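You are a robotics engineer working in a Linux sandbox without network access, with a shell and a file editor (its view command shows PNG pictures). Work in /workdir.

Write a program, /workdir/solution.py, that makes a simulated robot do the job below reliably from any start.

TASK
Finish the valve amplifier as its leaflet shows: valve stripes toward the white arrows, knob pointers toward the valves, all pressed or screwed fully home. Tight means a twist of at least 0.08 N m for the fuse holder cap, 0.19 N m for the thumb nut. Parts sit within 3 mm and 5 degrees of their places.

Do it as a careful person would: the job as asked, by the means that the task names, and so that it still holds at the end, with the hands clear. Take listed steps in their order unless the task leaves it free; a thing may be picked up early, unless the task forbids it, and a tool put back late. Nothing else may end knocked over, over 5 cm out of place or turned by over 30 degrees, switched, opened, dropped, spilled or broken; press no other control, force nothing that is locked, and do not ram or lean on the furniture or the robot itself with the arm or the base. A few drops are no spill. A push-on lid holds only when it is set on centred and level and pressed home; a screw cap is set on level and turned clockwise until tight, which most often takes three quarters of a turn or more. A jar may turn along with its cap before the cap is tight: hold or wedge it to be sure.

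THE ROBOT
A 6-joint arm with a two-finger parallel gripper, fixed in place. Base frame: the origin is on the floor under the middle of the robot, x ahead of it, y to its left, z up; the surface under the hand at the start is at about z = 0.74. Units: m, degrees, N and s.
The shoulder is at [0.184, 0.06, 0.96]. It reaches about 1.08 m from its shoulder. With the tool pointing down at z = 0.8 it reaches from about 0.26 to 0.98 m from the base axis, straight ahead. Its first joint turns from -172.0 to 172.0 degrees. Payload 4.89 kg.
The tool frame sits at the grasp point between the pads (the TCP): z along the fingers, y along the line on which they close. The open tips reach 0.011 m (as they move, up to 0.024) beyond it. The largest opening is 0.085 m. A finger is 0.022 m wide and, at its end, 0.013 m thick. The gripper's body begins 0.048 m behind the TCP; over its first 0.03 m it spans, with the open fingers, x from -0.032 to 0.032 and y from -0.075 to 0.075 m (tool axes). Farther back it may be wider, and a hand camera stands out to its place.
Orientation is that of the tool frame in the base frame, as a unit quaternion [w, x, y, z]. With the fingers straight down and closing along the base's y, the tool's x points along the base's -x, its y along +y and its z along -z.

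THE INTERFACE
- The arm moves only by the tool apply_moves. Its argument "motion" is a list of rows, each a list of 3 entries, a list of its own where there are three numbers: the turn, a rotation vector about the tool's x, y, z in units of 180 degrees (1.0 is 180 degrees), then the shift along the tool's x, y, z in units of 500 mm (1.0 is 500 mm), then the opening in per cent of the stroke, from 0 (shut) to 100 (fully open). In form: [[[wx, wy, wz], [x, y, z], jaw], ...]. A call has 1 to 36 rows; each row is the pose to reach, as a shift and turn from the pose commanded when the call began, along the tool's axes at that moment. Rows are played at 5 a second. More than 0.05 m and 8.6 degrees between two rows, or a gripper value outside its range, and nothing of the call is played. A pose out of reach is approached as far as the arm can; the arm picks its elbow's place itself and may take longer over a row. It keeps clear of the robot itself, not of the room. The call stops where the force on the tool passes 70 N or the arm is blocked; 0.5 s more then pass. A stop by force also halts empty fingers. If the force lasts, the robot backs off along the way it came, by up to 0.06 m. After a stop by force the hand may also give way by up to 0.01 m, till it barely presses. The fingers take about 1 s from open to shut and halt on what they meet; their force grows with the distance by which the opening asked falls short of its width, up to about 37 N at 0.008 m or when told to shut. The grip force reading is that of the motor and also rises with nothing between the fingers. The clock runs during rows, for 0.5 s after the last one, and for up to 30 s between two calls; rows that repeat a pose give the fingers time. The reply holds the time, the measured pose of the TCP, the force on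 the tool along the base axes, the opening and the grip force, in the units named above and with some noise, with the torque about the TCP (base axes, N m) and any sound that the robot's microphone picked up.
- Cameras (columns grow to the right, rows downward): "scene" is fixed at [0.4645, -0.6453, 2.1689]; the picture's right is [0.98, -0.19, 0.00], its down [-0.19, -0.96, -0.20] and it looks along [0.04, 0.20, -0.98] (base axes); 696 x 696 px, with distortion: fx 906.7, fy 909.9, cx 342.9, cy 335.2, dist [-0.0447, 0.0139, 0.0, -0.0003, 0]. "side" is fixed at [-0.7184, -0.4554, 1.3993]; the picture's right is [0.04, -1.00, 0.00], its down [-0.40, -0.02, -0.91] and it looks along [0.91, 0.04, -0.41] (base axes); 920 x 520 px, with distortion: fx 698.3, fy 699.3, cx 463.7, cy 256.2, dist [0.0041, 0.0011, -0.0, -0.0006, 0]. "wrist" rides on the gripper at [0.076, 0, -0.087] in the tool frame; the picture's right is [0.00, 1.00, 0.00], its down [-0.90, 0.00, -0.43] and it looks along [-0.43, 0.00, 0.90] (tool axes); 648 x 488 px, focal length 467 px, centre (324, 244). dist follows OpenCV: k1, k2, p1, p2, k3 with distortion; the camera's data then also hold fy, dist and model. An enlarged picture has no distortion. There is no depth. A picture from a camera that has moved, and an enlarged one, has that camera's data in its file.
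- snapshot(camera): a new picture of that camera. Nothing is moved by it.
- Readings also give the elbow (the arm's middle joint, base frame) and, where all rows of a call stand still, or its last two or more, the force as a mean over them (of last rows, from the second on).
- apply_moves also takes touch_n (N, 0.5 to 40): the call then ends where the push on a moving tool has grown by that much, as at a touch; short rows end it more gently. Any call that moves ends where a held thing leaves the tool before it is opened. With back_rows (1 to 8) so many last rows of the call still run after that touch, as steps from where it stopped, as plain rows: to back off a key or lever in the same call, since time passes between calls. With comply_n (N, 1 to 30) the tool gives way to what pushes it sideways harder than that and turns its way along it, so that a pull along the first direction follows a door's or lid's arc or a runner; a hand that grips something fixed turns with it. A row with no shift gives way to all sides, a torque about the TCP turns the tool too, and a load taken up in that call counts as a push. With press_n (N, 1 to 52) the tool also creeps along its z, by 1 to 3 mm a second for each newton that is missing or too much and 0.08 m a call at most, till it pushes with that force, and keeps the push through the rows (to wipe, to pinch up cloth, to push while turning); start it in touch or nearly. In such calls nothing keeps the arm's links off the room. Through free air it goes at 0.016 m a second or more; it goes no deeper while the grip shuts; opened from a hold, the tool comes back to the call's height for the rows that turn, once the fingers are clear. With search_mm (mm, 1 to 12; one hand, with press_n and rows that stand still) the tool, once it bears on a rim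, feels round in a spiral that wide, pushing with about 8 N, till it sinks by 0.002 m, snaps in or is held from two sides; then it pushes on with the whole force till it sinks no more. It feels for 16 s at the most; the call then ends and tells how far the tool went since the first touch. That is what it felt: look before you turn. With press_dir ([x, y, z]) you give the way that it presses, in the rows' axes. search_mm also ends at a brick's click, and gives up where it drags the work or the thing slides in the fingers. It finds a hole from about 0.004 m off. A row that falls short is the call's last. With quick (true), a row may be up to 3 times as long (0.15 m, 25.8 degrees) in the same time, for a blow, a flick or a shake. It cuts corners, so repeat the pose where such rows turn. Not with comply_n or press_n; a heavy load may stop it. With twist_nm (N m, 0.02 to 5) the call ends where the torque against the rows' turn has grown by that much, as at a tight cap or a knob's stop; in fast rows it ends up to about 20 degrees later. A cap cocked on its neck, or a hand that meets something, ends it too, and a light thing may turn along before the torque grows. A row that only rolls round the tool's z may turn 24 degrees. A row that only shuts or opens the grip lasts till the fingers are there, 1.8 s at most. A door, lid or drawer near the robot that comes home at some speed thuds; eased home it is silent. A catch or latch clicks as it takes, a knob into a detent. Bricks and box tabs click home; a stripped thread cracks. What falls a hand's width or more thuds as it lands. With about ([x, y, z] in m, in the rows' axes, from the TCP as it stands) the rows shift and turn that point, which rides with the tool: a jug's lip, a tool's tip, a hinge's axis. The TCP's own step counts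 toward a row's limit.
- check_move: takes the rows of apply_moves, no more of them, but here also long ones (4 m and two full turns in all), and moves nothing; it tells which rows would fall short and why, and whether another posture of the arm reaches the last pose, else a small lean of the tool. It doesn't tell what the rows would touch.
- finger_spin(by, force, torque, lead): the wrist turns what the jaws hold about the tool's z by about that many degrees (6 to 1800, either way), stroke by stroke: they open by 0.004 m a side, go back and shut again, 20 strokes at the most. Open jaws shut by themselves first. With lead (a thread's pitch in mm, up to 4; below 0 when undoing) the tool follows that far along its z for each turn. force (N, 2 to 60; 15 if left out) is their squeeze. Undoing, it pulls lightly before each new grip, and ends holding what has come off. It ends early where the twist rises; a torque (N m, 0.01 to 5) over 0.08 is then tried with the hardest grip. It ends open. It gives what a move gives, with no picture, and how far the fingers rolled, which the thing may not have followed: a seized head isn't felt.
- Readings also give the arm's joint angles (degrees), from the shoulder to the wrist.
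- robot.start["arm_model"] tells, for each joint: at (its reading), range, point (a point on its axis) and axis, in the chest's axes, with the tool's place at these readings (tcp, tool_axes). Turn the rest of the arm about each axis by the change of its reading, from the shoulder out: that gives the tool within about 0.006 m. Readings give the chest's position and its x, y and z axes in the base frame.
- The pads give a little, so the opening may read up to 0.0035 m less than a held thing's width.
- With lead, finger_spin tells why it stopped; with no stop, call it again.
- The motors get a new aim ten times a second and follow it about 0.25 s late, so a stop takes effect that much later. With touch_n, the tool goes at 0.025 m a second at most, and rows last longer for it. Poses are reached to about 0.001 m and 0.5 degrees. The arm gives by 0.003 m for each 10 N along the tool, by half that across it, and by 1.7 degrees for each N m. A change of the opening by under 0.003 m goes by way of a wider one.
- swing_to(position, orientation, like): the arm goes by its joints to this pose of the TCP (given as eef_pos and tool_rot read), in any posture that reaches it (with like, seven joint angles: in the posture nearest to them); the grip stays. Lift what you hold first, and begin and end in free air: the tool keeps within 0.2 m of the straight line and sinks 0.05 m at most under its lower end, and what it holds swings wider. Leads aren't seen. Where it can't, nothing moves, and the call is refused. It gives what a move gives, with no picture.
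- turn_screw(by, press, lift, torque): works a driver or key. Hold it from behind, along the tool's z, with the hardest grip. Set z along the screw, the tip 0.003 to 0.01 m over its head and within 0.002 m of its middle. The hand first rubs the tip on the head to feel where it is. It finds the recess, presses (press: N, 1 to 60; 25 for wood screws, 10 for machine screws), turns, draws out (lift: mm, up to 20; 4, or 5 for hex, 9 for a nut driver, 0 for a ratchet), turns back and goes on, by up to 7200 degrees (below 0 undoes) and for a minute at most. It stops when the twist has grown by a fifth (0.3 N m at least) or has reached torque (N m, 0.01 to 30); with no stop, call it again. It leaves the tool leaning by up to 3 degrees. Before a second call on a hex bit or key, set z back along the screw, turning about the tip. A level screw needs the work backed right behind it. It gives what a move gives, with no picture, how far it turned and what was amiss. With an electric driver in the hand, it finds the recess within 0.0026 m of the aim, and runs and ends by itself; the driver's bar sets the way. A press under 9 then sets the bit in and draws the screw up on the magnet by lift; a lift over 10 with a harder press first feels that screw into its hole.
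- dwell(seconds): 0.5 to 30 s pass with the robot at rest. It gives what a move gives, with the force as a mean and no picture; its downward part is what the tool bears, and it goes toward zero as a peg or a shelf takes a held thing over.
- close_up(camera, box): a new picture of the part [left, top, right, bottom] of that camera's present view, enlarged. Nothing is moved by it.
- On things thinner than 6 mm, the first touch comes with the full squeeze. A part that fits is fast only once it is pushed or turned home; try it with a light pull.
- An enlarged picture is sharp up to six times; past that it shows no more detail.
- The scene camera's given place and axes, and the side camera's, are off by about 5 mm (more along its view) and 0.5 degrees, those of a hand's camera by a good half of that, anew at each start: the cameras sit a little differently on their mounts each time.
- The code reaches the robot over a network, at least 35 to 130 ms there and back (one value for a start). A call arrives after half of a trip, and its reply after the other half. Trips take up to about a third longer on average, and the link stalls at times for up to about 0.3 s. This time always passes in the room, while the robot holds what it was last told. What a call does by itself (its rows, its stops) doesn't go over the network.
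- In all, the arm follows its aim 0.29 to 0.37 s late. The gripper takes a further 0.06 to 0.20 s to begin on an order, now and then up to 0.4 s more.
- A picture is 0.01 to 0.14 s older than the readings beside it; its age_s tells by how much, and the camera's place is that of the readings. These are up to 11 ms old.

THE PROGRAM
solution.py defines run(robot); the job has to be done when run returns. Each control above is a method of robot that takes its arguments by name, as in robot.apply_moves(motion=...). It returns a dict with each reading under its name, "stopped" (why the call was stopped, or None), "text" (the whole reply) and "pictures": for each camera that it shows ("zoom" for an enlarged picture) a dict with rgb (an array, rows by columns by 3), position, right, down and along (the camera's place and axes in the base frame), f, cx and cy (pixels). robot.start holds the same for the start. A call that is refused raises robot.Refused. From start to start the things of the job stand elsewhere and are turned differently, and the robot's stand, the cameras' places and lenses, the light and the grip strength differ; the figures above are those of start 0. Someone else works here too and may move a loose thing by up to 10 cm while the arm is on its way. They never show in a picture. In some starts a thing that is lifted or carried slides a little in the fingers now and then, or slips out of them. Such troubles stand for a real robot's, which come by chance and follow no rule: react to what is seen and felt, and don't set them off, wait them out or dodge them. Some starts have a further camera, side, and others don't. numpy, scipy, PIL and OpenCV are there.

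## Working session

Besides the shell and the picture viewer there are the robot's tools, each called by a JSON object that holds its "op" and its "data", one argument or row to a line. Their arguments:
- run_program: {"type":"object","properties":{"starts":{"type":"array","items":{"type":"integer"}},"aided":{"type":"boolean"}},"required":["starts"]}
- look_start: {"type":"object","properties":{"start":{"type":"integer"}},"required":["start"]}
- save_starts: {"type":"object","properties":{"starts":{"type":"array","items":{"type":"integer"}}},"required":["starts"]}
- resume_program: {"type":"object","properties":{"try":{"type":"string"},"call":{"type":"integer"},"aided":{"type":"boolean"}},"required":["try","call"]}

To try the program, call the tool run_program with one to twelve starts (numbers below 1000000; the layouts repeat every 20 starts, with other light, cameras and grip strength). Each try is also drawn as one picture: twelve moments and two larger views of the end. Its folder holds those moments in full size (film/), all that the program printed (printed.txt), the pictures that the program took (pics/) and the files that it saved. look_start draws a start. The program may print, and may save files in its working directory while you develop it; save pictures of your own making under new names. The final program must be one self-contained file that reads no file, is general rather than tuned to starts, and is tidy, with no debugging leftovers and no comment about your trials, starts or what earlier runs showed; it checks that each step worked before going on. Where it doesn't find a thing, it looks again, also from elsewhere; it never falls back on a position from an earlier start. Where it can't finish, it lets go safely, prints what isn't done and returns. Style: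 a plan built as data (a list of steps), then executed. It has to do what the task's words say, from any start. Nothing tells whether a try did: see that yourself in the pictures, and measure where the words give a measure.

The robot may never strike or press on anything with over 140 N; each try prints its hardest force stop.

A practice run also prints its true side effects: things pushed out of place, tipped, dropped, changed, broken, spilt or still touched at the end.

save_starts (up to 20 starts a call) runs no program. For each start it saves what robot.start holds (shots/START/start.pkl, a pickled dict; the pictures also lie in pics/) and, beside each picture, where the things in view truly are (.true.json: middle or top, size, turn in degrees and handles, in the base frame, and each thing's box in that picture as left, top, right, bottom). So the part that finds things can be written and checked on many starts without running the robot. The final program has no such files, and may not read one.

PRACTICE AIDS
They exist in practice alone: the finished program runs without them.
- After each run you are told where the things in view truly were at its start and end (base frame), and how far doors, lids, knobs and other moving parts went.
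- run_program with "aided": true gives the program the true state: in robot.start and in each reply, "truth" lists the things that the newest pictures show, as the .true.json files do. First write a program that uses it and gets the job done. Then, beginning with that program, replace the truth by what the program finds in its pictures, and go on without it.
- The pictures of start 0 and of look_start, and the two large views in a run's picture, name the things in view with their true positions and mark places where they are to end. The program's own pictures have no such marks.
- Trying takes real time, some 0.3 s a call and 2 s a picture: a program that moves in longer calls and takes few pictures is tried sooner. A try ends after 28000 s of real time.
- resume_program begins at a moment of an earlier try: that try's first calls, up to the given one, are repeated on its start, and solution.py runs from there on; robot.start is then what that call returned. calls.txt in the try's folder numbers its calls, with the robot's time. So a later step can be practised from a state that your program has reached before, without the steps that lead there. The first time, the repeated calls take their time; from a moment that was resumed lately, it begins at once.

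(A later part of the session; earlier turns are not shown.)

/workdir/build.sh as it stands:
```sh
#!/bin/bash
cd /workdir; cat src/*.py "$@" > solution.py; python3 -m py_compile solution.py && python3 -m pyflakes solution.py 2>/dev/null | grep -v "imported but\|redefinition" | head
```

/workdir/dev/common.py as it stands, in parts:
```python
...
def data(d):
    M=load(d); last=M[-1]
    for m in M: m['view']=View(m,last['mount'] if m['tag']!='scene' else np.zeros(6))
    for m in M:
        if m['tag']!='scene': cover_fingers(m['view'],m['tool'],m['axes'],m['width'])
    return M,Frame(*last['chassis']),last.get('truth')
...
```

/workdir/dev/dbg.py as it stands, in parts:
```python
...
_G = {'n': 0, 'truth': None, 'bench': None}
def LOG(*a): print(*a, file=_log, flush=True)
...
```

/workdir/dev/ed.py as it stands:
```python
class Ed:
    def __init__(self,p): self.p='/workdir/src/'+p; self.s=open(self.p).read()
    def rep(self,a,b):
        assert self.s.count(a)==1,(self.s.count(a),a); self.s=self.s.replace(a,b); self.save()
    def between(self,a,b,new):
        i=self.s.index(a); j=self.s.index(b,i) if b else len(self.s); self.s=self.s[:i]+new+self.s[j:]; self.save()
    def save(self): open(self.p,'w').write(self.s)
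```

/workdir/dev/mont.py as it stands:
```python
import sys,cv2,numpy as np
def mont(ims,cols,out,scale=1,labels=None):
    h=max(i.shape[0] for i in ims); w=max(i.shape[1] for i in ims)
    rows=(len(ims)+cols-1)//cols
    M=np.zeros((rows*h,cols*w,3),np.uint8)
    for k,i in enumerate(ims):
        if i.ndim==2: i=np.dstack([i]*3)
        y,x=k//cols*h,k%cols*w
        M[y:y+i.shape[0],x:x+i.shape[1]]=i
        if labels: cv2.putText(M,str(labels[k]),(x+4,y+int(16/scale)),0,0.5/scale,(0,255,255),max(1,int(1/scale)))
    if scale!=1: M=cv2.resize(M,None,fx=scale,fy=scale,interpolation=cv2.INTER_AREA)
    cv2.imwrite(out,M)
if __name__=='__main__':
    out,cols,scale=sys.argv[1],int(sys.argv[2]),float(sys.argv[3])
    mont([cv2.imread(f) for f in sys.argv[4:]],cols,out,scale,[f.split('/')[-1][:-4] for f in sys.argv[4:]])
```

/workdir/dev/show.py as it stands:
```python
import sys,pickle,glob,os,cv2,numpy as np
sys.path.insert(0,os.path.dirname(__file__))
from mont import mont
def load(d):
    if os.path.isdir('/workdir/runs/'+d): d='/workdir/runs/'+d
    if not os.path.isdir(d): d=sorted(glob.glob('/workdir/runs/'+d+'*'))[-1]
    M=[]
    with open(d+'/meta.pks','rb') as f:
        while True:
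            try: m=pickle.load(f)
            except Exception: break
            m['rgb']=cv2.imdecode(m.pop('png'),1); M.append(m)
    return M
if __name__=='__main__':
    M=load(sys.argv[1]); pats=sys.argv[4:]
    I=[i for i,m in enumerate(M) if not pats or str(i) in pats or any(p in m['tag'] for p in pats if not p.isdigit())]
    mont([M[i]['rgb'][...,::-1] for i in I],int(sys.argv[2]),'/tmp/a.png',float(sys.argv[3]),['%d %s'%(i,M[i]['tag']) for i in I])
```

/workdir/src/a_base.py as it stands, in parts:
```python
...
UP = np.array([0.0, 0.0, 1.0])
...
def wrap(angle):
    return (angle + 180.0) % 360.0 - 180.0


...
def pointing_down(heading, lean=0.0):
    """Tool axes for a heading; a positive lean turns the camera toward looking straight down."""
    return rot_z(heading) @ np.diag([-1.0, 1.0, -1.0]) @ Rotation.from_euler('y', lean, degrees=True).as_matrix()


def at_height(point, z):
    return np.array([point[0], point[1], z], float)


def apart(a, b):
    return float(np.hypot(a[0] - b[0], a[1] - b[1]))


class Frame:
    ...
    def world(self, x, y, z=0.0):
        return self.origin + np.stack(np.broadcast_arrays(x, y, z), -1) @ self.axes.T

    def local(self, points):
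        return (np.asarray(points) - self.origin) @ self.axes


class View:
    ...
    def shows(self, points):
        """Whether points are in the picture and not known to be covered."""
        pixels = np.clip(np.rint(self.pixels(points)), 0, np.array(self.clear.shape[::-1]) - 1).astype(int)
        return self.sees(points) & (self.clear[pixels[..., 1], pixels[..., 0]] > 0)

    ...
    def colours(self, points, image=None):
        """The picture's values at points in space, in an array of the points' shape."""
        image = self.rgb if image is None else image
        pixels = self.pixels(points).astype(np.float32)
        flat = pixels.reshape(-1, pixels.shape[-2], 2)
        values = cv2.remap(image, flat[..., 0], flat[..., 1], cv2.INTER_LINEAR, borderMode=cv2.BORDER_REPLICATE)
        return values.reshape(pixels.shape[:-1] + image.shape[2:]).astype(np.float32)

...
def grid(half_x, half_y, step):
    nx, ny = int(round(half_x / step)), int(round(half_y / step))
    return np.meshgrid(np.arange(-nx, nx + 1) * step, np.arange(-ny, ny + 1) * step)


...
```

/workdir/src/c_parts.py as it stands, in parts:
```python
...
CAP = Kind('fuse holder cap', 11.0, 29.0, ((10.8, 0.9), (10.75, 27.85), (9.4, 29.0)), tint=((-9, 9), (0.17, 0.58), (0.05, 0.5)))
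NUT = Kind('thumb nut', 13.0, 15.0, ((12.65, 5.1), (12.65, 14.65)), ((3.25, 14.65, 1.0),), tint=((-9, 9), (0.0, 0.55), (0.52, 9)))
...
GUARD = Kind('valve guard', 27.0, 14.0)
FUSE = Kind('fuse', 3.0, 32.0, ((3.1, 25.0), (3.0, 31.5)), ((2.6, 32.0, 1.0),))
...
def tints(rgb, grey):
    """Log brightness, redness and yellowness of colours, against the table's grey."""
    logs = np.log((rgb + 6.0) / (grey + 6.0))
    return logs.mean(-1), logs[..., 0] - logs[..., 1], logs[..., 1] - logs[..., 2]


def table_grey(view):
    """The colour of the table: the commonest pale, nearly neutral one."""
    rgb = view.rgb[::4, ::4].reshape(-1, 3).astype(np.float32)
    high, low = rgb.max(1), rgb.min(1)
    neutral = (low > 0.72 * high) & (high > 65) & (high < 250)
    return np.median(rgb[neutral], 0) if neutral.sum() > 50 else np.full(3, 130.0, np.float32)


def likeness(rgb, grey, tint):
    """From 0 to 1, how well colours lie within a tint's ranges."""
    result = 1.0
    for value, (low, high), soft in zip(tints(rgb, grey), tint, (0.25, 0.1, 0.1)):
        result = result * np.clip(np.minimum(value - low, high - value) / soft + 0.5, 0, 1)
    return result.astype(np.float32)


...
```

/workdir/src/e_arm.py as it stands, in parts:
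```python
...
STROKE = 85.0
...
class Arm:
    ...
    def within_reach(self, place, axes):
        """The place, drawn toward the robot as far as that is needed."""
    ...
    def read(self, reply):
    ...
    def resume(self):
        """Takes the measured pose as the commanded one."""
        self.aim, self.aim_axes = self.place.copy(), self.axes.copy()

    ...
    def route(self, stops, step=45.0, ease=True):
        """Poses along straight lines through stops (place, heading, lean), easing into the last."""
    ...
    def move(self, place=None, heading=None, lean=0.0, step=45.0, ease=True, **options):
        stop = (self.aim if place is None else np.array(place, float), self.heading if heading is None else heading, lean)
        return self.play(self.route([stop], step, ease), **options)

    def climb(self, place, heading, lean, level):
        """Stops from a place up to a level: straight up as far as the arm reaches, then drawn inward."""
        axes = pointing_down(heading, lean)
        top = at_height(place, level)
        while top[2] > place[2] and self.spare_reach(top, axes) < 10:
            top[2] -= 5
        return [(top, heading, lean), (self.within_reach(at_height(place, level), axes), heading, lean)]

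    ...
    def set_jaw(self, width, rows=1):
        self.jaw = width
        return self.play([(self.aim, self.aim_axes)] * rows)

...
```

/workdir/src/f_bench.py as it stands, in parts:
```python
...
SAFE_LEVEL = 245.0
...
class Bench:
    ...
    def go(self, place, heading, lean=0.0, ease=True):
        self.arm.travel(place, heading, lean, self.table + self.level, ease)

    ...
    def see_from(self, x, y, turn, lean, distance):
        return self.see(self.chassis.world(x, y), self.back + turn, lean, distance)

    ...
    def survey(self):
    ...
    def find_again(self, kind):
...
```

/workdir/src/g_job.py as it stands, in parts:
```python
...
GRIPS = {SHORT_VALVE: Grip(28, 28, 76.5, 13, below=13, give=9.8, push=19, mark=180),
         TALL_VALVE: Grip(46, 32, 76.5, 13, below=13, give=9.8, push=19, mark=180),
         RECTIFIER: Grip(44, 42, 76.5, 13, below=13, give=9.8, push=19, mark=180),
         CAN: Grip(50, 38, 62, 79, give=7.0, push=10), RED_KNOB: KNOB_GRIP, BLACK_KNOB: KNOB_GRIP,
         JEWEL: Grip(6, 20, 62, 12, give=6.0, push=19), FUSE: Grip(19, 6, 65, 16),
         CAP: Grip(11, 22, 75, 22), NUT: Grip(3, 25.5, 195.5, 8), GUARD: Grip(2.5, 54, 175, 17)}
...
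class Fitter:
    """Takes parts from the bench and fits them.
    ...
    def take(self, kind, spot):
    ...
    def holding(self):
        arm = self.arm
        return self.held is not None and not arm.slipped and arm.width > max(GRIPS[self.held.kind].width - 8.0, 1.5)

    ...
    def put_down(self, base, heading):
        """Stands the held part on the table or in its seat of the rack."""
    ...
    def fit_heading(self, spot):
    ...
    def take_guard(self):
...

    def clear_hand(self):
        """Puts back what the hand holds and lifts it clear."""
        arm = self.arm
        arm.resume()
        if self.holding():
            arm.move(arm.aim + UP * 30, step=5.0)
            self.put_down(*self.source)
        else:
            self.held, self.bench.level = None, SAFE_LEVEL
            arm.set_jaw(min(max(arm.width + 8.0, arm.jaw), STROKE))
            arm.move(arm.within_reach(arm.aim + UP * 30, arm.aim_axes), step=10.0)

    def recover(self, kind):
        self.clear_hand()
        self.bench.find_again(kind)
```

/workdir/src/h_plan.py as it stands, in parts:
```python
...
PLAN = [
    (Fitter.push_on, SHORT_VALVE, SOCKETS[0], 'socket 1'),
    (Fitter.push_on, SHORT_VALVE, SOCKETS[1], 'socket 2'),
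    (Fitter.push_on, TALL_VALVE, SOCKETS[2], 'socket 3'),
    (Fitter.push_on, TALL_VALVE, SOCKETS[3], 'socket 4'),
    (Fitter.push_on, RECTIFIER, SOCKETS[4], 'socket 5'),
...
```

```bash
cd /workdir && python3 dev/show.py 020_start51 2 0.95 14 15 39 40; cat dev/t_kind.py; cat dev/common.py; cat dev/rims.py | head -50
```

```text
exec(open('/workdir/dev/common.py').read())
for run in sys.argv[1:]:
    run=os.path.basename(run)
    M,ch,truth=data(run)
    I=[i for i,m in enumerate(M[:20]) if m['tag'].startswith('see<find_rack')][:2]
    sc,rack=find_rack(M[I[0]-1]['view'],Frame(ch.world(-270,40),ch.yaw+90))
    views=[M[i]['view'] for i in I]; out=[]
    for seat in RACK_SEATS:
        base=rack.world(seat,0,RACK_TOP); samples=[]
        for view in views:
            facing = bearing(view.place - base) + np.arange(-50, 51, 10)
            points = np.stack([ring_points(base, np.eye(3), 15.0, z, facing) for z in (5, 9, 13)])
            if view.shows(points).all(): samples.append([np.median(value) for value in tints(view.colours(points), table_grey(view))])
        e=[np.mean([pinpoint(v,k,base,2.5)[0] for v in views]) for k in (SHORT_VALVE,TALL_VALVE,RECTIFIER)]
        out.append('%3d %3d %3d/%2d %2d %2d'%(*(100*np.mean(samples,0)),*(100*np.array(e))))
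    print(run[-7:],' | '.join(out))
import os,sys,glob,pickle,json,time; sys.path.insert(0,'/workdir/dev')
from show import load
from mont import mont
for _f in sorted(glob.glob('/workdir/src/[a-e]*.py')): exec(compile(open(_f).read(),_f,'exec'))
np.set_printoptions(precision=1,suppress=True,linewidth=200)
def data(d):
    M=load(d); last=M[-1]
    for m in M: m['view']=View(m,last['mount'] if m['tag']!='scene' else np.zeros(6))
    for m in M:
        if m['tag']!='scene': cover_fingers(m['view'],m['tool'],m['axes'],m['width'])
    return M,Frame(*last['chassis']),last.get('truth')
SET=['012_start%d'%s for s in (2,5,7,9,12,13,16,18)]
exec(open('/workdir/dev/common.py').read())
KINDS={'short preamp valve':SHORT_VALVE,'tall power valve':TALL_VALVE,'bulbous rectifier valve':RECTIFIER,'valve shield can':CAN,'pointer knob':RED_KNOB,'lamp jewel':JEWEL,'fuse':FUSE,'fuse holder cap':CAP,'thumb nut':NUT}
def samples(runs, tags=('inspect','measure_hold')):
    out=[]
    for r in runs:
        for i,m in enumerate(load(r)):
            if not any(t in m['tag'] for t in tags) or not m['truth']: continue
            v=View(m,m['mount']); cover_fingers(v,m['tool'],m['axes'],m['width'])
            best=None
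            for t in m['truth']:
                if t['name'] in KINDS:
                    k=KINDS[t['name']]; base=np.array([*(np.array(t['centre'][:2])*1000-m['bias'][:2]), t['foot_top_z'][1]*1000-k.height])
                    d=apart(base,m['tool'])-0.01*t['foot_top_z'][1]*1000
                    if apart(base,m['tool'])<10 and (best is None or d<best[0]): best=(d,k,base,t)
            if best: out.append(dict(run=r,i=i,view=v,kind=best[1],base=best[2],truth=best[3],tag=m['tag'],m=m))
    return out
def ringmap(s, R, Z, arc=80, blur=0.15):
    v,base=s['view'],s['base']
    image=np.log(v.smoothed(base,blur)+10); facing=bearing(v.place-base); ang=np.radians(facing+np.linspace(-arc,arc,41))
    r,z=np.meshgrid(R,Z)
    def pts(a): return base+np.stack(np.broadcast_arrays(r[...,None]*np.cos(a),r[...,None]*np.sin(a),z[...,None]),-1).reshape(-1,41,3)
    p=pts(ang); px=v.pixels(p); al=v.pixels(pts(ang+0.01))-px; n=al[...,::-1]*[1,-1]/np.linalg.norm(al,axis=-1,keepdims=True)
    g=0.25/v.grain(base)
    a,b=(cv2.remap(image,*np.moveaxis((px+sd*g*n).astype(np.float32),-1,0),cv2.INTER_LINEAR) for sd in (-1,1))
    c=np.sqrt(((a-b)**2).mean(-1)); w=v.shows(p)
    return (((c/(c+0.2))*w).sum(1)/(w.sum(1)+3)).reshape(r.shape)
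```

View /tmp/a.png

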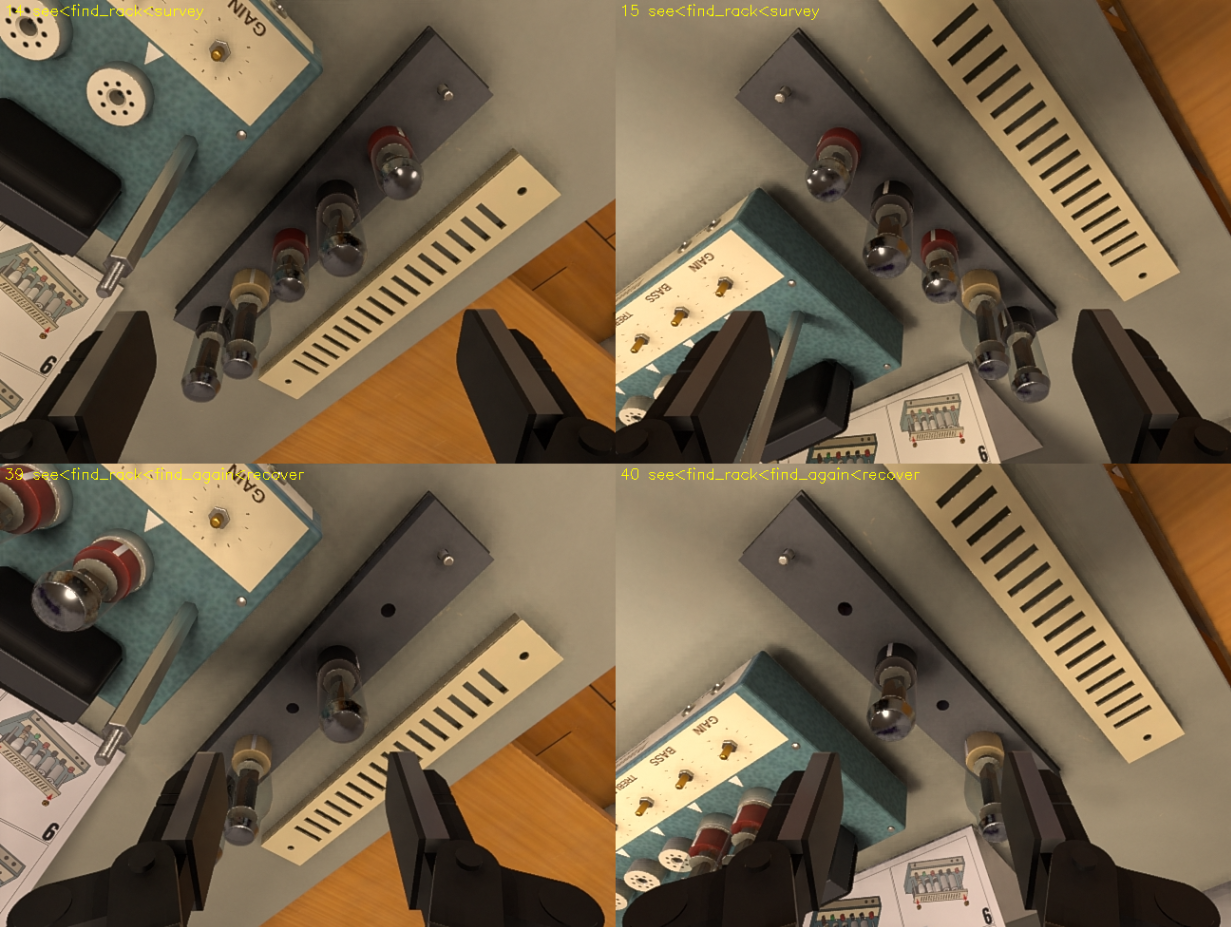

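```bash
cd /workdir && python3 dev/t_kind.py runs/017_* runs/019_* runs/020_* runs/015_* 2>&1 | tail -50
```

```text
_start0 -159  81   4/53 43 41 | -209   3  -3/50 55 50 | -155  84   3/57 40 40 | -58  14  24/41 51 53 | -170   0  -5/52 60 58
start23 -121  71  -1/58 41 40 | -164  -1  -7/55 62 58 | -132  87   3/59 44 42 | -46  13  26/38 48 50 | -163   0  -5/51 59 57
start25 -136  78   0/53 40 37 | -189   0  -8/52 57 52 | -136  68   1/53 37 36 | -47  12  22/35 45 47 | -111   1  -4/43 52 50
start27 -197  72  -6/53 42 40 | -240   4  -9/53 53 47 | -202  70  -5/58 44 41 | -104  11  27/44 53 55 | -215  -2  -7/55 63 60
start31 -120  82   2/60 43 41 | -182   2  -5/57 63 59 | -147  93   6/62 45 41 | -47  13  28/40 51 53 | -171   2  -3/54 62 60
start32 -124  80   1/56 41 39 | -177   2  -4/54 59 54 | -143  86   3/57 41 38 | -47  13  25/39 49 51 | -162   1  -4/52 59 57
start34 -133  75   1/57 42 40 | -186   5  -5/55 61 56 | -138  71   2/61 44 41 | -49  17  26/41 52 54 | -152   5  -1/48 62 59
start35 -148  82   0/60 44 41 | -211   1  -4/55 59 55 | -167  93   4/60 45 41 | -64  15  24/41 54 55 | -168   0  -5/54 64 62
start37 -138  77   0/57 41 39 | -190   0  -8/55 60 54 | -145  81   0/58 43 40 | -55  13  20/39 50 52 | -160   0  -6/51 59 57
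start39 -142  75   3/58 46 43 | -208   0  -4/55 59 56 | -158  91   5/62 44 41 | -65  14  28/42 54 55 | -170   2  -2/53 63 61
_start0 -161  79   4/53 43 40 | -211   5  -3/50 55 50 | -157  85   3/58 40 39 | -57  14  24/41 50 53 | -172  -1  -5/52 60 58
_start1 -118  80   2/60 46 44 | -178   1  -9/58 63 61 | -143  88   2/65 46 43 | -55  16  27/42 52 54 | -167   4  -5/54 65 63
_start2 -131  77   1/60 42 40 | -188   0  -4/57 61 57 | -159  88   2/61 43 41 | -54  15  23/40 51 54 | -162   3  -4/54 62 61
start25 -135  75   0/52 39 37 | -189   0  -9/51 57 52 | -139  70   0/53 38 36 | -49  13  19/35 45 47 | -120   1  -6/43 54 52
start27 -200  70  -7/53 42 40 | -239   4 -10/51 52 47 | -202  66 -10/58 44 41 | -105  11  28/43 53 55 | -214  -2  -6/54 63 60
start37 -141  80   0/57 41 39 | -189   0  -7/54 61 55 | -142  80   1/59 42 40 | -53  13  25/39 50 52 | -162   0  -4/51 59 56
_start4 -153  77   2/59 44 41 | -202   4  -4/56 61 56 | -166  80   1/63 45 41 | -66  11  22/42 53 56 | -170   1  -3/54 63 61
_start6 -144  79  -1/61 47 43 | -206   4  -8/58 63 61 | -172  87   0/64 47 44 | -65  15  18/44 56 58 | -170   2  -7/49 66 65
start40 -153  81   2/59 44 41 | -206   0 -10/56 60 57 | -160  88  -1/62 45 42 | -58  13  22/41 51 53 | -174   1  -6/54 64 62
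start43 -108  75   2/55 39 38 | -154   2  -4/55 60 56 | -107  83   6/56 42 38 | -30  15  27/35 44 47 | -114   2  -2/48 47 47
start45 -142  81   3/53 40 38 | -191   3  -3/52 57 53 | -144  74   4/54 38 36 | -49  13  26/37 46 48 | -117   2  -1/42 52 50
start47 -126  76   0/56 42 40 | -182   3  -4/55 61 54 | -141  87   3/59 43 40 | -49  14  25/39 50 52 | -164   2  -2/51 60 57
start48 -135  77   0/57 43 39 | -193   0  -5/53 60 54 | -159  87   0/59 42 40 | -54  14  25/40 51 53 | -160   2  -4/51 59 57
start49 -145  74   1/57 44 41 | -204   0  -6/53 61 57 | -164  82  -1/61 45 42 | -71  13  21/42 54 56 | -181   1  -6/53 64 62
start50 -151  72   2/57 46 43 | -207   3  -4/54 59 54 | -158  80   2/60 44 41 | -58  15  26/42 54 55 | -165   2  -2/54 63 61
start51 -133 100  13/61 44 41 | -192  20   2/57 64 59 | -151 110  12/61 45 42 | -46  29  33/42 53 55 | -162  18   3/54 64 62
start52 -140  76  -2/58 43 41 | -197   1  -9/55 62 59 | -152  86   0/61 44 41 | -55  13  20/41 51 53 | -170   0  -7/53 63 61
start53 -141  86   6/60 45 43 | -199   4  -3/59 65 63 | -151  90   5/65 47 43 | -52  14  26/43 55 57 | -169   3  -3/54 66 65
start56 -140  83   5/62 46 44 | -197   2  -2/58 67 64 | -153  88   6/65 46 43 | -50  14  26/43 55 57 | -161   4  -3/56 67 65
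start58 -141  76  -1/58 44 41 | -209   2  -6/54 57 53 | -181  82  -1/60 44 42 | -60  15  22/41 53 55 | -161   3  -6/51 62 59
_start0 -157  83   5/52 42 40 | -204   4  -2/50 55 51 | -154  84   3/56 40 40 | -57  14  24/42 52 54 | -169   0  -4/52 60 58
_start1 -118  81   1/60 46 44 | -184   3  -9/58 64 60 | -147  87   2/64 46 42 | -52  16  26/42 54 56 | -170   3  -6/51 64 64
start10 -160  78  -2/55 44 42 | -220   1 -11/53 57 51 | -158  79  -2/58 43 41 | -62  13  19/42 52 54 | -164   1  -7/52 60 57
_start2 -127  79   2/60 43 41 | -188   1  -4/56 62 57 | -158  88   4/62 45 42 | -54  14  24/41 50 52 | -160   1  -3/54 63 61
_start4 -155  78   1/59 44 42 | -205   2  -2/56 62 56 | -167  83   1/62 45 42 | -67  12  24/41 53 55 | -176   1  -3/54 64 61
_start6 -147  77  -2/61 46 42 | -202   0  -6/58 62 61 | -165  89   0/64 48 44 | -59  13  24/44 57 59 | -163   0  -7/54 65 64
_start8 -144  77   0/61 44 41 | -204  -1  -5/57 63 60 | -165  87   2/63 46 43 | -57  12  23/43 54 56 | -169   0  -4/55 65 63
_start9 -130  76   1/57 43 41 | -186   2  -6/55 62 57 | -143  83   3/61 44 41 | -53  14  25/40 52 54 | -169   4  -1/50 62 60
```

```bash
cd /workdir && cat > dev/t_grey.py <<'EOF'
exec(open('/workdir/dev/common.py').read())
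def true_grey(view,ch):
    x,y=grid(480,140,10); y=y+10
    keep=(abs(x)>195)
    p=ch.world(x[keep],y[keep]); s=view.shows(p)
    if s.sum()<30: return None
    c=view.colours(p[s][None])[0]
    return np.median(c,0)
for run in sys.argv[1:]:
    run=os.path.basename(run)
    M,ch,truth=data(run); out=[]
    for i in (9,10,11,13,14,15):
        v=M[i]['view']; t=true_grey(v,ch); g=table_grey(v)
        a=tints(t,np.full(3,130.)); b=tints(g,t)
        out.append('%3d %3d %3d/%3d %3d %3d'%(*(100*np.array(a)),*(100*np.array(b))))
    print(run[-7:],' | '.join(out))
EOF
python3 dev/t_grey.py runs/017_* runs/019_* runs/020_* 2>&1 | tail -50
```

```text
_start0 -15   0  13/  8   0  -1 |  -1   0  12/  1   0   0 | -21   0  13/  9   0  -2 | -37   3  16/ 12  -2  -4 | -20   5  18/  8  -5  -6 | -26   5  16/ 13  -4  -2
start23   2   0   8/ -3  -1   1 |   4  -2   9/  3   0   0 |   0  -2  10/  4   0   0 | -27   1  12/ 27  -4  -2 | -36   1  22/ 22  -4 -13 | -20   2   9/ 20  -4   1
start25  19  -5  10/ -9  -2  -1 |  11  -4  10/ -1   0   0 |  14  -6   9/-11   0   1 |   6  -3  12/  5   0  -1 |  18  -4  10/ -3   1   0 |   1  -3  13/  0   0  -2
start27 -80  -6   8/ 22  -1  -1 | -74  -8   8/ 10   1  -1 | -94  -7   9/ 31   1  -3 | -116  -4  11/ 58  -1  -1 | -98  -5  13/ 57   4  -4 | -100  -3  10/ 46  -3   0
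start31  -3  -2  13/  3   0  -1 |   5  -2  13/  1   0   0 |  -1  -3  12/  0   0   0 | -43   3  17/ 22  -5  -5 | -49   4  21/ 25  -7 -10 | -30   0  13/ 22  -3   0
start32   5   0  10/  0  -1   0 |   8   0   9/  1   0   0 |   7   0  11/  0   0   0 | -20   3  13/  9  -3  -3 | -24   4  18/ 15  -4  -7 | -12   2  13/  6  -3  -1
start34  27  -1  18/  0  -1   0 |  41  -1  18/ -2   0   0 |  15  -1  19/  1   0   0 |  -6  17  32/ 16 -20 -14 |  16   7  48/  3 -17 -32 |  -8   2  28/ 18  -5  -9
start35  -6   1   7/  5   0   0 |   3   0   7/  0   0   0 | -17   0   8/  3   0  -1 | -38   6  10/ 20  -4  -1 | -32  12  16/ 20 -10  -7 | -56   3   5/ 44  -2   3
start37  14  -1   9/  0   0   0 |  26  -1   9/ -2   0   0 |   6   0   9/  4   0  -1 | -16   3  11/ 14  -4  -2 |  10   0  10/  0   0  -2 | -18   0  12/ 21  -1  -3
start39 -10  -3  14/  2   0   0 |   1  -2  13/  0   0   0 | -11  -3  14/  0   0  -1 | -48  11  25/ 24 -15 -13 | -43   7  20/ 21  -9  -8 | -54   1  11/ 34  -3   1
_start0 -15   0  13/  8   0  -1 |  -1   0  12/  0   0   0 | -21   0  13/  9   0  -2 | -37   3  16/ 12  -2  -3 | -19   6  18/  8  -5  -6 | -26   6  14/ 12  -5   0
_start1  23   1   7/ -1   0   0 |  36   2   6/  0   0   0 |  32   2   7/ -7   0   0 |  -3  10  11/ 13 -10  -3 |   9   8   9/  2  -8  -3 |   6   5   6/  9  -4   1
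_start2  -6   3  13/  0  -6  -1 |  15  -1  10/  0   0   0 |   1   0  11/  0  -1   0 | -25   0  15/ 20   0  -3 | -30   1  19/ 19  -2  -5 | -27   0  10/ 15  -2   1
start25  19  -6   9/ -9  -2  -2 |  12  -4  11/  0   1   0 |  14  -5   9/-12   0   0 |   7  -3  12/  4   0  -1 |  19  -4  10/ -4   0   1 |   1  -3  12/  0   0   0
start27 -80  -8   8/ 23   0  -3 | -74  -7   7/ 10   0   0 | -94  -7   9/ 32   0  -2 | -116  -4  11/ 58  -1  -1 | -100  -5  12/ 58   3  -1 | -100  -3  10/ 47  -2   0
start37  13   0   9/  1   0   0 |  25   0   9/ -2   0   0 |   6   0   9/  4  -1   0 | -16   3  11/ 14  -4  -2 |   9   0  10/  0   0  -2 | -19   0  12/ 22   0  -2
_start4 -24  -4  12/ 11  -1   0 |   1  -4  12/  1   0   0 | -16  -5  13/  5   0  -1 | -33   9  27/ 25 -12 -14 | -16  13  43/ 23 -17 -30 | -36   0  19/ 36  -3  -6
_start6   6  -2   4/  0  -1   0 |  20  -3   4/  0   0   0 |   0  -3   5/  3   0   0 | -22  10   6/ 24 -13  -1 | -32   1   8/ 31  -4  -3 | -37   0   1/ 38  -2   4
start40 -31   0  13/  5   0   0 | -23   0  13/  1   0   0 | -30   0  14/  2   0  -1 | -55   3  16/ 20  -2  -3 | -40   3  22/ 16  -2  -9 | -37   4  18/ 13  -3  -4
start43  11   3  11/ -4   0   0 |  11   3  12/  1   0   0 |   0   2  12/  0   0   0 | -28   8  15/ 21  -6  -4 | -34  10  23/ 11 -10 -14 | -20   7  12/ 16  -4   0
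start45  -4   4  21/  4  -1  -1 |  12   2  22/ -3   0   0 | -12   3  21/  0   0  -1 | -21   8  21/ 13  -4   0 | -25   5  22/  9  -2  -7 | -36   5  21/ 24  -2   0
start47  17   2   9/ -6  -1   0 |  16   2   9/  0   0   0 |  11   2   9/  0   0   0 | -21   6  13/ 19  -3  -2 |  -9   5  14/ 12  -4  -4 | -19   5  12/ 14  -3  -1
start48  13   3   7/ -2  -2   0 |  13   1   7/ -2   0   0 |  15   1   7/ -1   0   0 | -20  13  14/ 23 -12  -6 | -13   9  18/ 15  -7  -9 | -32   4   8/ 32  -4   0
start49 -10  -3   8/  2   0  -1 |   1  -3   8/  0   0   0 | -21  -4  10/  3   0  -1 | -39   2  13/ 24  -5  -4 | -22   1  12/ 13  -5  -3 | -41  -2  11/ 29  -1  -1
start50  20   0   7/ -3  -1   0 |  26   0   8/ -1   0   0 |  15   0   8/  1   0   0 | -28  12  24/ 32 -13 -17 | -27   9  28/ 25  -9 -19 | -20   3  13/ 31  -5  -4
start51  -6  10  20/ 12   0  -2 |   2  10  20/  5   0   0 | -11  10  20/  6  -2  -1 | -29  16  24/ 35  -6  -5 | -40  18  31/  4 -29 -21 | -40  15  22/ 30 -12  -7
start52   1   0   8/  2   0   0 |   7   0   8/  2   0   0 | -13   0   9/  3   0  -1 | -42   1  11/ 13  -1  -2 | -31   1  20/ 17  -1 -11 | -28   2  11/ 13  -2  -1
start53  -6  15  15/  4 -12  -2 |  16   5  12/  0  -1   0 |  -5   8  13/  5  -3   0 | -27   6  15/ 13   0  -1 | -18  10  17/  9  -7  -5 | -15   7  15/  8  -2  -2
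start56   0   6  17/  5  -1   0 |   7   6  17/ -1   0   0 |  -4   6  18/  5   0  -1 | -12  15  21/ 15  -9  -3 | -20  12  27/ 11  -6 -10 | -27   8  20/ 23  -3  -3
start58  -7  -2   9/ 11   0  -2 |   4  -2   9/  3   0   0 |  -7  -1   9/  2   0  -1 | -29  17  13/ 16 -19  -5 | -34   6  23/ 17  -7 -13 | -35   1   7/ 33  -3   2
```

```bash
cd /workdir && cat > dev/t_grey2.py <<'EOF'
exec(open('/workdir/dev/common.py').read())
old=table_grey
def new(view):
    rgb = view.rgb[::4, ::4].reshape(-1, 3).astype(np.float32)
    high = rgb.max(1)
    rgb = rgb[(high > 0.55 * np.percentile(high, 75)) & (high < 250)]
    hues = np.stack(tints(rgb, np.ones(3))[1:], 1)
    counts, reds, yellows = np.histogram2d(*hues.T, bins=30, range=((-0.25, 0.35), (-0.15, 0.45)))
    red, yellow = np.unravel_index(np.argmax(ndimage.gaussian_filter(counts, 1.0, mode='constant')), counts.shape)
    near = np.hypot(*(hues - [reds[red] + 0.01, yellows[yellow] + 0.01]).T) < 0.06
    return np.median(rgb[near], 0)
for run in sys.argv[1:]:
    run=os.path.basename(run)
    M,ch,truth=data(run); out=[]
    ref=old(M[10]['view'])
    for i in (9,10,11,13,14,15):
        v=M[i]['view']
        a=tints(old(v),ref); b=tints(new(v),ref)
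        out.append('%3d %3d %3d/%3d %3d %3d'%(*(100*np.array(a)),*(100*np.array(b))))
    print(run[-7:],' | '.join(out))
EOF
python3 dev/t_grey2.py runs/017_* runs/019_* runs/020_* 2>&1 | tail -50
```

```text
_start0  -7   0   0/ -6   0   0 |   0   0   0/  0   0   0 | -12   0   0/-10   0   1 | -24   0   0/-16   0   1 | -11   0   0/ -9   0   2 | -13   0   1/-12   0   2
start23  -8   0   0/ -6   0   0 |   0   0   0/  0   0   0 |  -3   0   0/ -2   0   0 |  -7   0   0/ -4   0   0 | -20   0   0/-19   0   1 |  -7   0   0/ -7   0   0
start25   0  -4  -2/ 10   0  -1 |   0   0   0/  0   0   0 |  -8  -1   0/  5   0  -1 |   1   0   0/  3   0   0 |   4   0   0/  5   0   0 |  -9   0   0/ -6   0   0
start27   6   0   0/ -6  -1   1 |   0   0   0/ -5   0   0 |   0   1  -1/-16  -2   2 |   6   0   3/-15  -1   2 |  22   5   2/-17   0   1 |  10   0   3/-10   0   2
start31  -7   0   0/ -5   0   0 |   0   0   0/  0   0   0 |  -9   0   0/ -7   0   0 | -29   0   0/-23   0   0 | -31   0  -1/-30   0   1 | -15   0   0/-11   1   1
start32  -4   0   0/ -1   0   0 |   0   0   0/  1   0   0 |  -3   0   1/ -1   0   0 | -20   0   0/-17   0   1 | -19   0   1/-18   0   1 | -16   0   1/ -9   0   1
start34 -11  -1   0/ -8   0   0 |   0   0   0/  1   0   0 | -21   0   0/-20   0   0 | -27  -1   0/-18   0   1 | -18  -8  -1/ -2   0   1 | -28  -2   1/-20   0   2
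start35  -4   0   0/ -2   0   0 |   0   0   0/  0   0   0 | -17  -1   1/-16   0   1 | -22   0   1/-19   0   1 | -15   0   1/-14   0   2 | -15   0   1/-14   0   1
start37  -8   0   0/ -5   0   0 |   0   0   0/  2   0   0 | -12   0   0/-10   0   0 | -25   0   0/-19   0   0 | -13   1   0/ -9   1   0 | -20   0   0/-16   0   0
start39  -9  -1   0/ -8   0   0 |   0   0   0/  0   0   0 | -13   0   0/-14   0   0 | -25   0   0/-21   0   0 | -23   0  -1/-19   0   1 | -21   0   0/-20   0   0
_start0  -7   0   0/ -6   0   1 |   0   0   0/  0   0   0 | -11   0  -1/-10   0   1 | -24   0   0/-16   0   1 | -11   0   0/-10   0   1 | -13   0   1/-12   0   2
_start1 -14  -1   0/-11   0   0 |   0   0   0/  2   0   0 | -10   0   0/ -8   0   0 | -26  -1   0/-16   0   1 | -24  -3   0/-19   0   1 | -19   0   0/-16   0   1
_start2 -21  -1   0/-19   0   0 |   0   0   0/  2   0   0 | -13   0   0/-12   0   0 | -20   0   0/-19   0   1 | -25   0   1/-22   1   2 | -26  -1   1/-21   1   2
start25  -1  -5  -3/ 10   0  -1 |   0   0   0/  0   0   0 |  -9  -1  -1/  3   0  -1 |   1   0   0/  3   0   0 |   3   0   0/  5   0   0 |  -9  -1   0/ -7   0   0
start27   6   0  -1/ -7   0   0 |   0   0   0/ -5   0   0 |   2   0   0/-15  -1   1 |   6   0   3/-13   0   0 |  21   4   3/-18  -1   3 |  10   0   3/-10   0   2
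start37  -8   0   0/ -5   0   0 |   0   0   0/  2   0   0 | -12   0   0/-10   0   0 | -25   0   0/-19   0   1 | -13   0   0/ -9   0   0 | -20   0   0/-16   0   0
_start4 -15  -1   0/-14   0   0 |   0   0   0/  0   0   0 | -13  -1   0/-13   0   0 | -11   1   1/ -7   0   0 |   3   0   0/  4   0   0 |  -3   0   1/ -1   0   0
_start6 -13   0   0/-10   0   0 |   0   0   0/  0   0   0 | -15   0   0/-15   0   0 | -17   0   0/-12   0   0 | -21   1   0/-19   0   0 | -18   1   1/-16   0   0
start40  -4   0   0/ -5   0   0 |   0   0   0/  0   0   0 |  -6   0   0/ -5   0   0 | -13   1   0/-16   1   1 |  -2   0   0/  0   0   1 |  -2   0   1/ -1   0   1
start43  -5   0   0/ -2   0   0 |   0   0   0/  1   0   0 | -13   0   0/-11   0   0 | -19  -1   0/-14   0   1 | -34  -3  -3/-28   0   2 | -15   0   0/-11   0   1
start45  -8  -1  -1/ -4   0   0 |   0   0   0/  2   0   0 | -20   0  -1/-18   0   0 | -17   0   0/-11   1   0 | -24  -1  -5/-14   1   0 | -21   0   0/-19   0   0
start47  -5  -1   0/ -1   0   0 |   0   0   0/  1   0   0 |  -6   0   0/ -4   0   0 | -18   0   1/-11   0   1 | -13  -1   0/ -8   0   1 | -21   0   1/-18   0   1
start48   0   0   0/  3   0   0 |   0   0   0/  1   0   0 |   2   0   0/  3   0   0 |  -8   0   0/  0   0   1 |  -8   0   2/ -3   0   1 | -11   0   0/ -8   0   2
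start49  -8   0   0/ -7   0   0 |   0   0   0/  0   0   0 | -18   0   0/-17   0   0 | -15   0   0/-14   0   2 |  -9   0   1/ -9   0   0 | -11   0   1/-12   0   1
start50  -7   0   0/ -5   0   0 |   0   0   0/  1   0   0 |  -7   0   0/ -6   0   0 | -20  -1  -1/-13   0   1 | -26   0   0/-25   0   1 | -13  -1   1/ -7   0   1
start51  -1   0  -2/ -5   0   0 |   0   0   0/ -2   0   0 | -12  -1  -1/-15   0   0 |  -1   0   0/ -7   1   0 | -43 -21 -10/-20   1   0 | -17  -6  -5/-17   1   1
start52  -5   0   0/ -2   0   0 |   0   0   0/  1   0   0 | -19   0   0/-18   0   0 | -38   0   0/-37   0   2 | -23   0   1/-23   0   2 | -24   0   1/-24   0   1
start53 -18   0   0/-14   0   1 |   0   0   0/  2   0   0 | -16   0   0/-15   0   0 | -30   1   1/-25   1   3 | -25  -1   0/-20   0   3 | -23   0   0/-18   0   2
start56   0   0   0/  1   0   1 |   0   0   0/  1   0   0 |  -6   0   1/ -4   0   1 |  -2   0   1/  3   0   2 | -15   0   0/ -4   0   0 | -10   0   0/ -6   0   2
start58  -3   0  -1/ -3   0   0 |   0   0   0/  0   0   0 | -12   0   0/-13   0   0 | -20   0   0/-14   0   0 | -24   1   0/-21   1   0 | -10   0   0/ -6   0   1
```

```bash
cd /workdir/dev && python3 - <<'EOF'
from ed import Ed
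e=Ed('c_parts.py')
e.between('def table_grey(view):','def likeness','''def table_grey(view):
    """The colour of the table: the commonest one that is neither dark nor vivid."""
    rgb = view.rgb[::4, ::4].reshape(-1, 3).astype(np.float32)
    high = rgb.max(1)
    rgb = rgb[(high >= 0.55 * np.percentile(high, 75)) & (high < 250)]
    hues = np.stack(tints(rgb, np.ones(3))[1:], 1)
    counts, reds, yellows = np.histogram2d(*hues.T, bins=30, range=((-0.25, 0.35), (-0.15, 0.45)))
    red, yellow = np.unravel_index(np.argmax(ndimage.gaussian_filter(counts, 1.0, mode='constant')), counts.shape)
    near = np.hypot(*(hues - [reds[red] + 0.01, yellows[yellow] + 0.01]).T) < 0.06
    return np.median(rgb[near], 0) if near.any() else np.full(3, 130.0, np.float32)


''')
e=Ed('g_job.py')
e.between('    def clear_hand(self):',None,'''    def clear_hand(self):
        """Puts back what the hand holds, lifts the hand clear and opens it."""
        arm, bench = self.arm, self.bench
        arm.resume()
        if self.holding():
            arm.move(arm.aim + UP * 30, step=5.0)
            self.put_down(*self.source)
        else:
            self.held, bench.level = None, SAFE_LEVEL
            arm.set_jaw(min(max(arm.width + 8.0, arm.jaw), STROKE))
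        clear = at_height(arm.aim, max(arm.aim[2], bench.table + bench.level + 30))
        bench.go(arm.within_reach(clear, pointing_down(arm.heading)), arm.heading, ease=False)
        arm.set_jaw(STROKE)

    def recover(self, kind):
        self.clear_hand()
        self.bench.find_again(kind)
''')
EOF
cat > /workdir/dev/x_drop.py <<'EOF'

def FORCE(kind): return False
def drop(f, kind, spot, rng):
    arm, bench = f.arm, f.bench
    f.take_guard() if kind is GUARD else f.take(kind, spot)
    seat, heading = f.seat(kind, spot), f.fit_heading(spot)
    level = bench.table + bench.level
    stops = arm.climb(arm.aim, arm.heading, 0.0, level) + [(at_height(seat, level), heading, 0.0)]
    poses = arm.route(stops, ease=False)
    k = int(rng.integers(0, len(poses)))
    poses = poses + poses[-1:] * 3
    rows = [[list(Rotation.from_matrix(arm.aim_axes.T @ axes).as_rotvec() / np.pi), list(arm.aim_axes.T @ (place - arm.aim) / 500.0),
             0.0 if j < k else min(100.0, 100 * (GRIPS[kind].width + 10) / STROKE)] for j, (place, axes) in enumerate(poses[:k + 4])]
    arm.read(arm.robot.apply_moves(motion=rows)); arm.resume(); arm.jaw = STROKE
    f.held, bench.level = None, SAFE_LEVEL
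    arm.heard = ''
    arm.read(arm.robot.dwell(seconds=3.0))
    LOG('DROP', kind.name, 'at', bench.chassis.local(poses[k][0]), k, len(poses) - 3)
    bench.go(arm.within_reach(at_height(arm.aim, bench.table + 300), pointing_down(arm.heading)), arm.heading)
    T = {}
    for v in ((0, 60, 0, 10, 480), (290, 40, 0, 5, 520), (-300, 50, 0, 5, 520), (0, -60, 0, 22, 480), (0, 130, 0, 20, 450)):
        bench.see_from(*v)
        for t in _G['truth']: T[(t['name'], tuple(np.round(t['centre'], 2)))] = t
    for t in arm.robot.snapshot(camera='scene')['truth']: T[(t['name'], tuple(np.round(t['centre'], 2)))] = t
    for key, t in T.items():
        p = bench.chassis.local(np.array(t['centre']) * 1000)
        if not any(n == t['name'] and np.linalg.norm(p - q) < 6 for n, q in KNOWN):
            if t['name'].split()[-1] == kind.name.split()[-1] and not any(part.kind.name.split()[-1] == t['name'].split()[-1] and apart(part.base, p) < 3 and t['tilt'] < 5 for part in bench.fitted):
                if not any(apart(bench.chassis.local(part.base), p) < 4 and t['tilt'] < 3 for part in bench.parts):
                    print('%s from %s -> %s %s tilt %d yaw %d' % (kind.name, bench.chassis.local(poses[k][0]).round(), t['name'][:9], p.round(), t['tilt'], wrap(t['yaw'] - bench.chassis.yaw)))
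            KNOWN.append((t['name'], p))
    print('.', kind.name, bench.chassis.local(poses[k][0]).round())
KNOWN = []
def run(robot):
    rng = np.random.default_rng(int(1e4 * abs(robot.start['eef_pos'][0] + robot.start['eef_pos'][1])) + 1)
    f = Fitter(robot); f.bench.survey()
    for action, kind, spot, _ in PLAN:
        try:
            if kind in (GUARD, NUT, CAP, FUSE) or rng.random() < 0.5: drop(f, kind, spot, rng)
            else: action(f, kind, spot)
        except Exception as e:
            LOG(traceback.format_exc()); print('failed', kind.name, repr(e)[:80])
            try: f.clear_hand()
            except Exception: pass
EOF
cd /workdir && ./build.sh dev/dbg.py dev/x_drop.py
```

```text
(no output)
```

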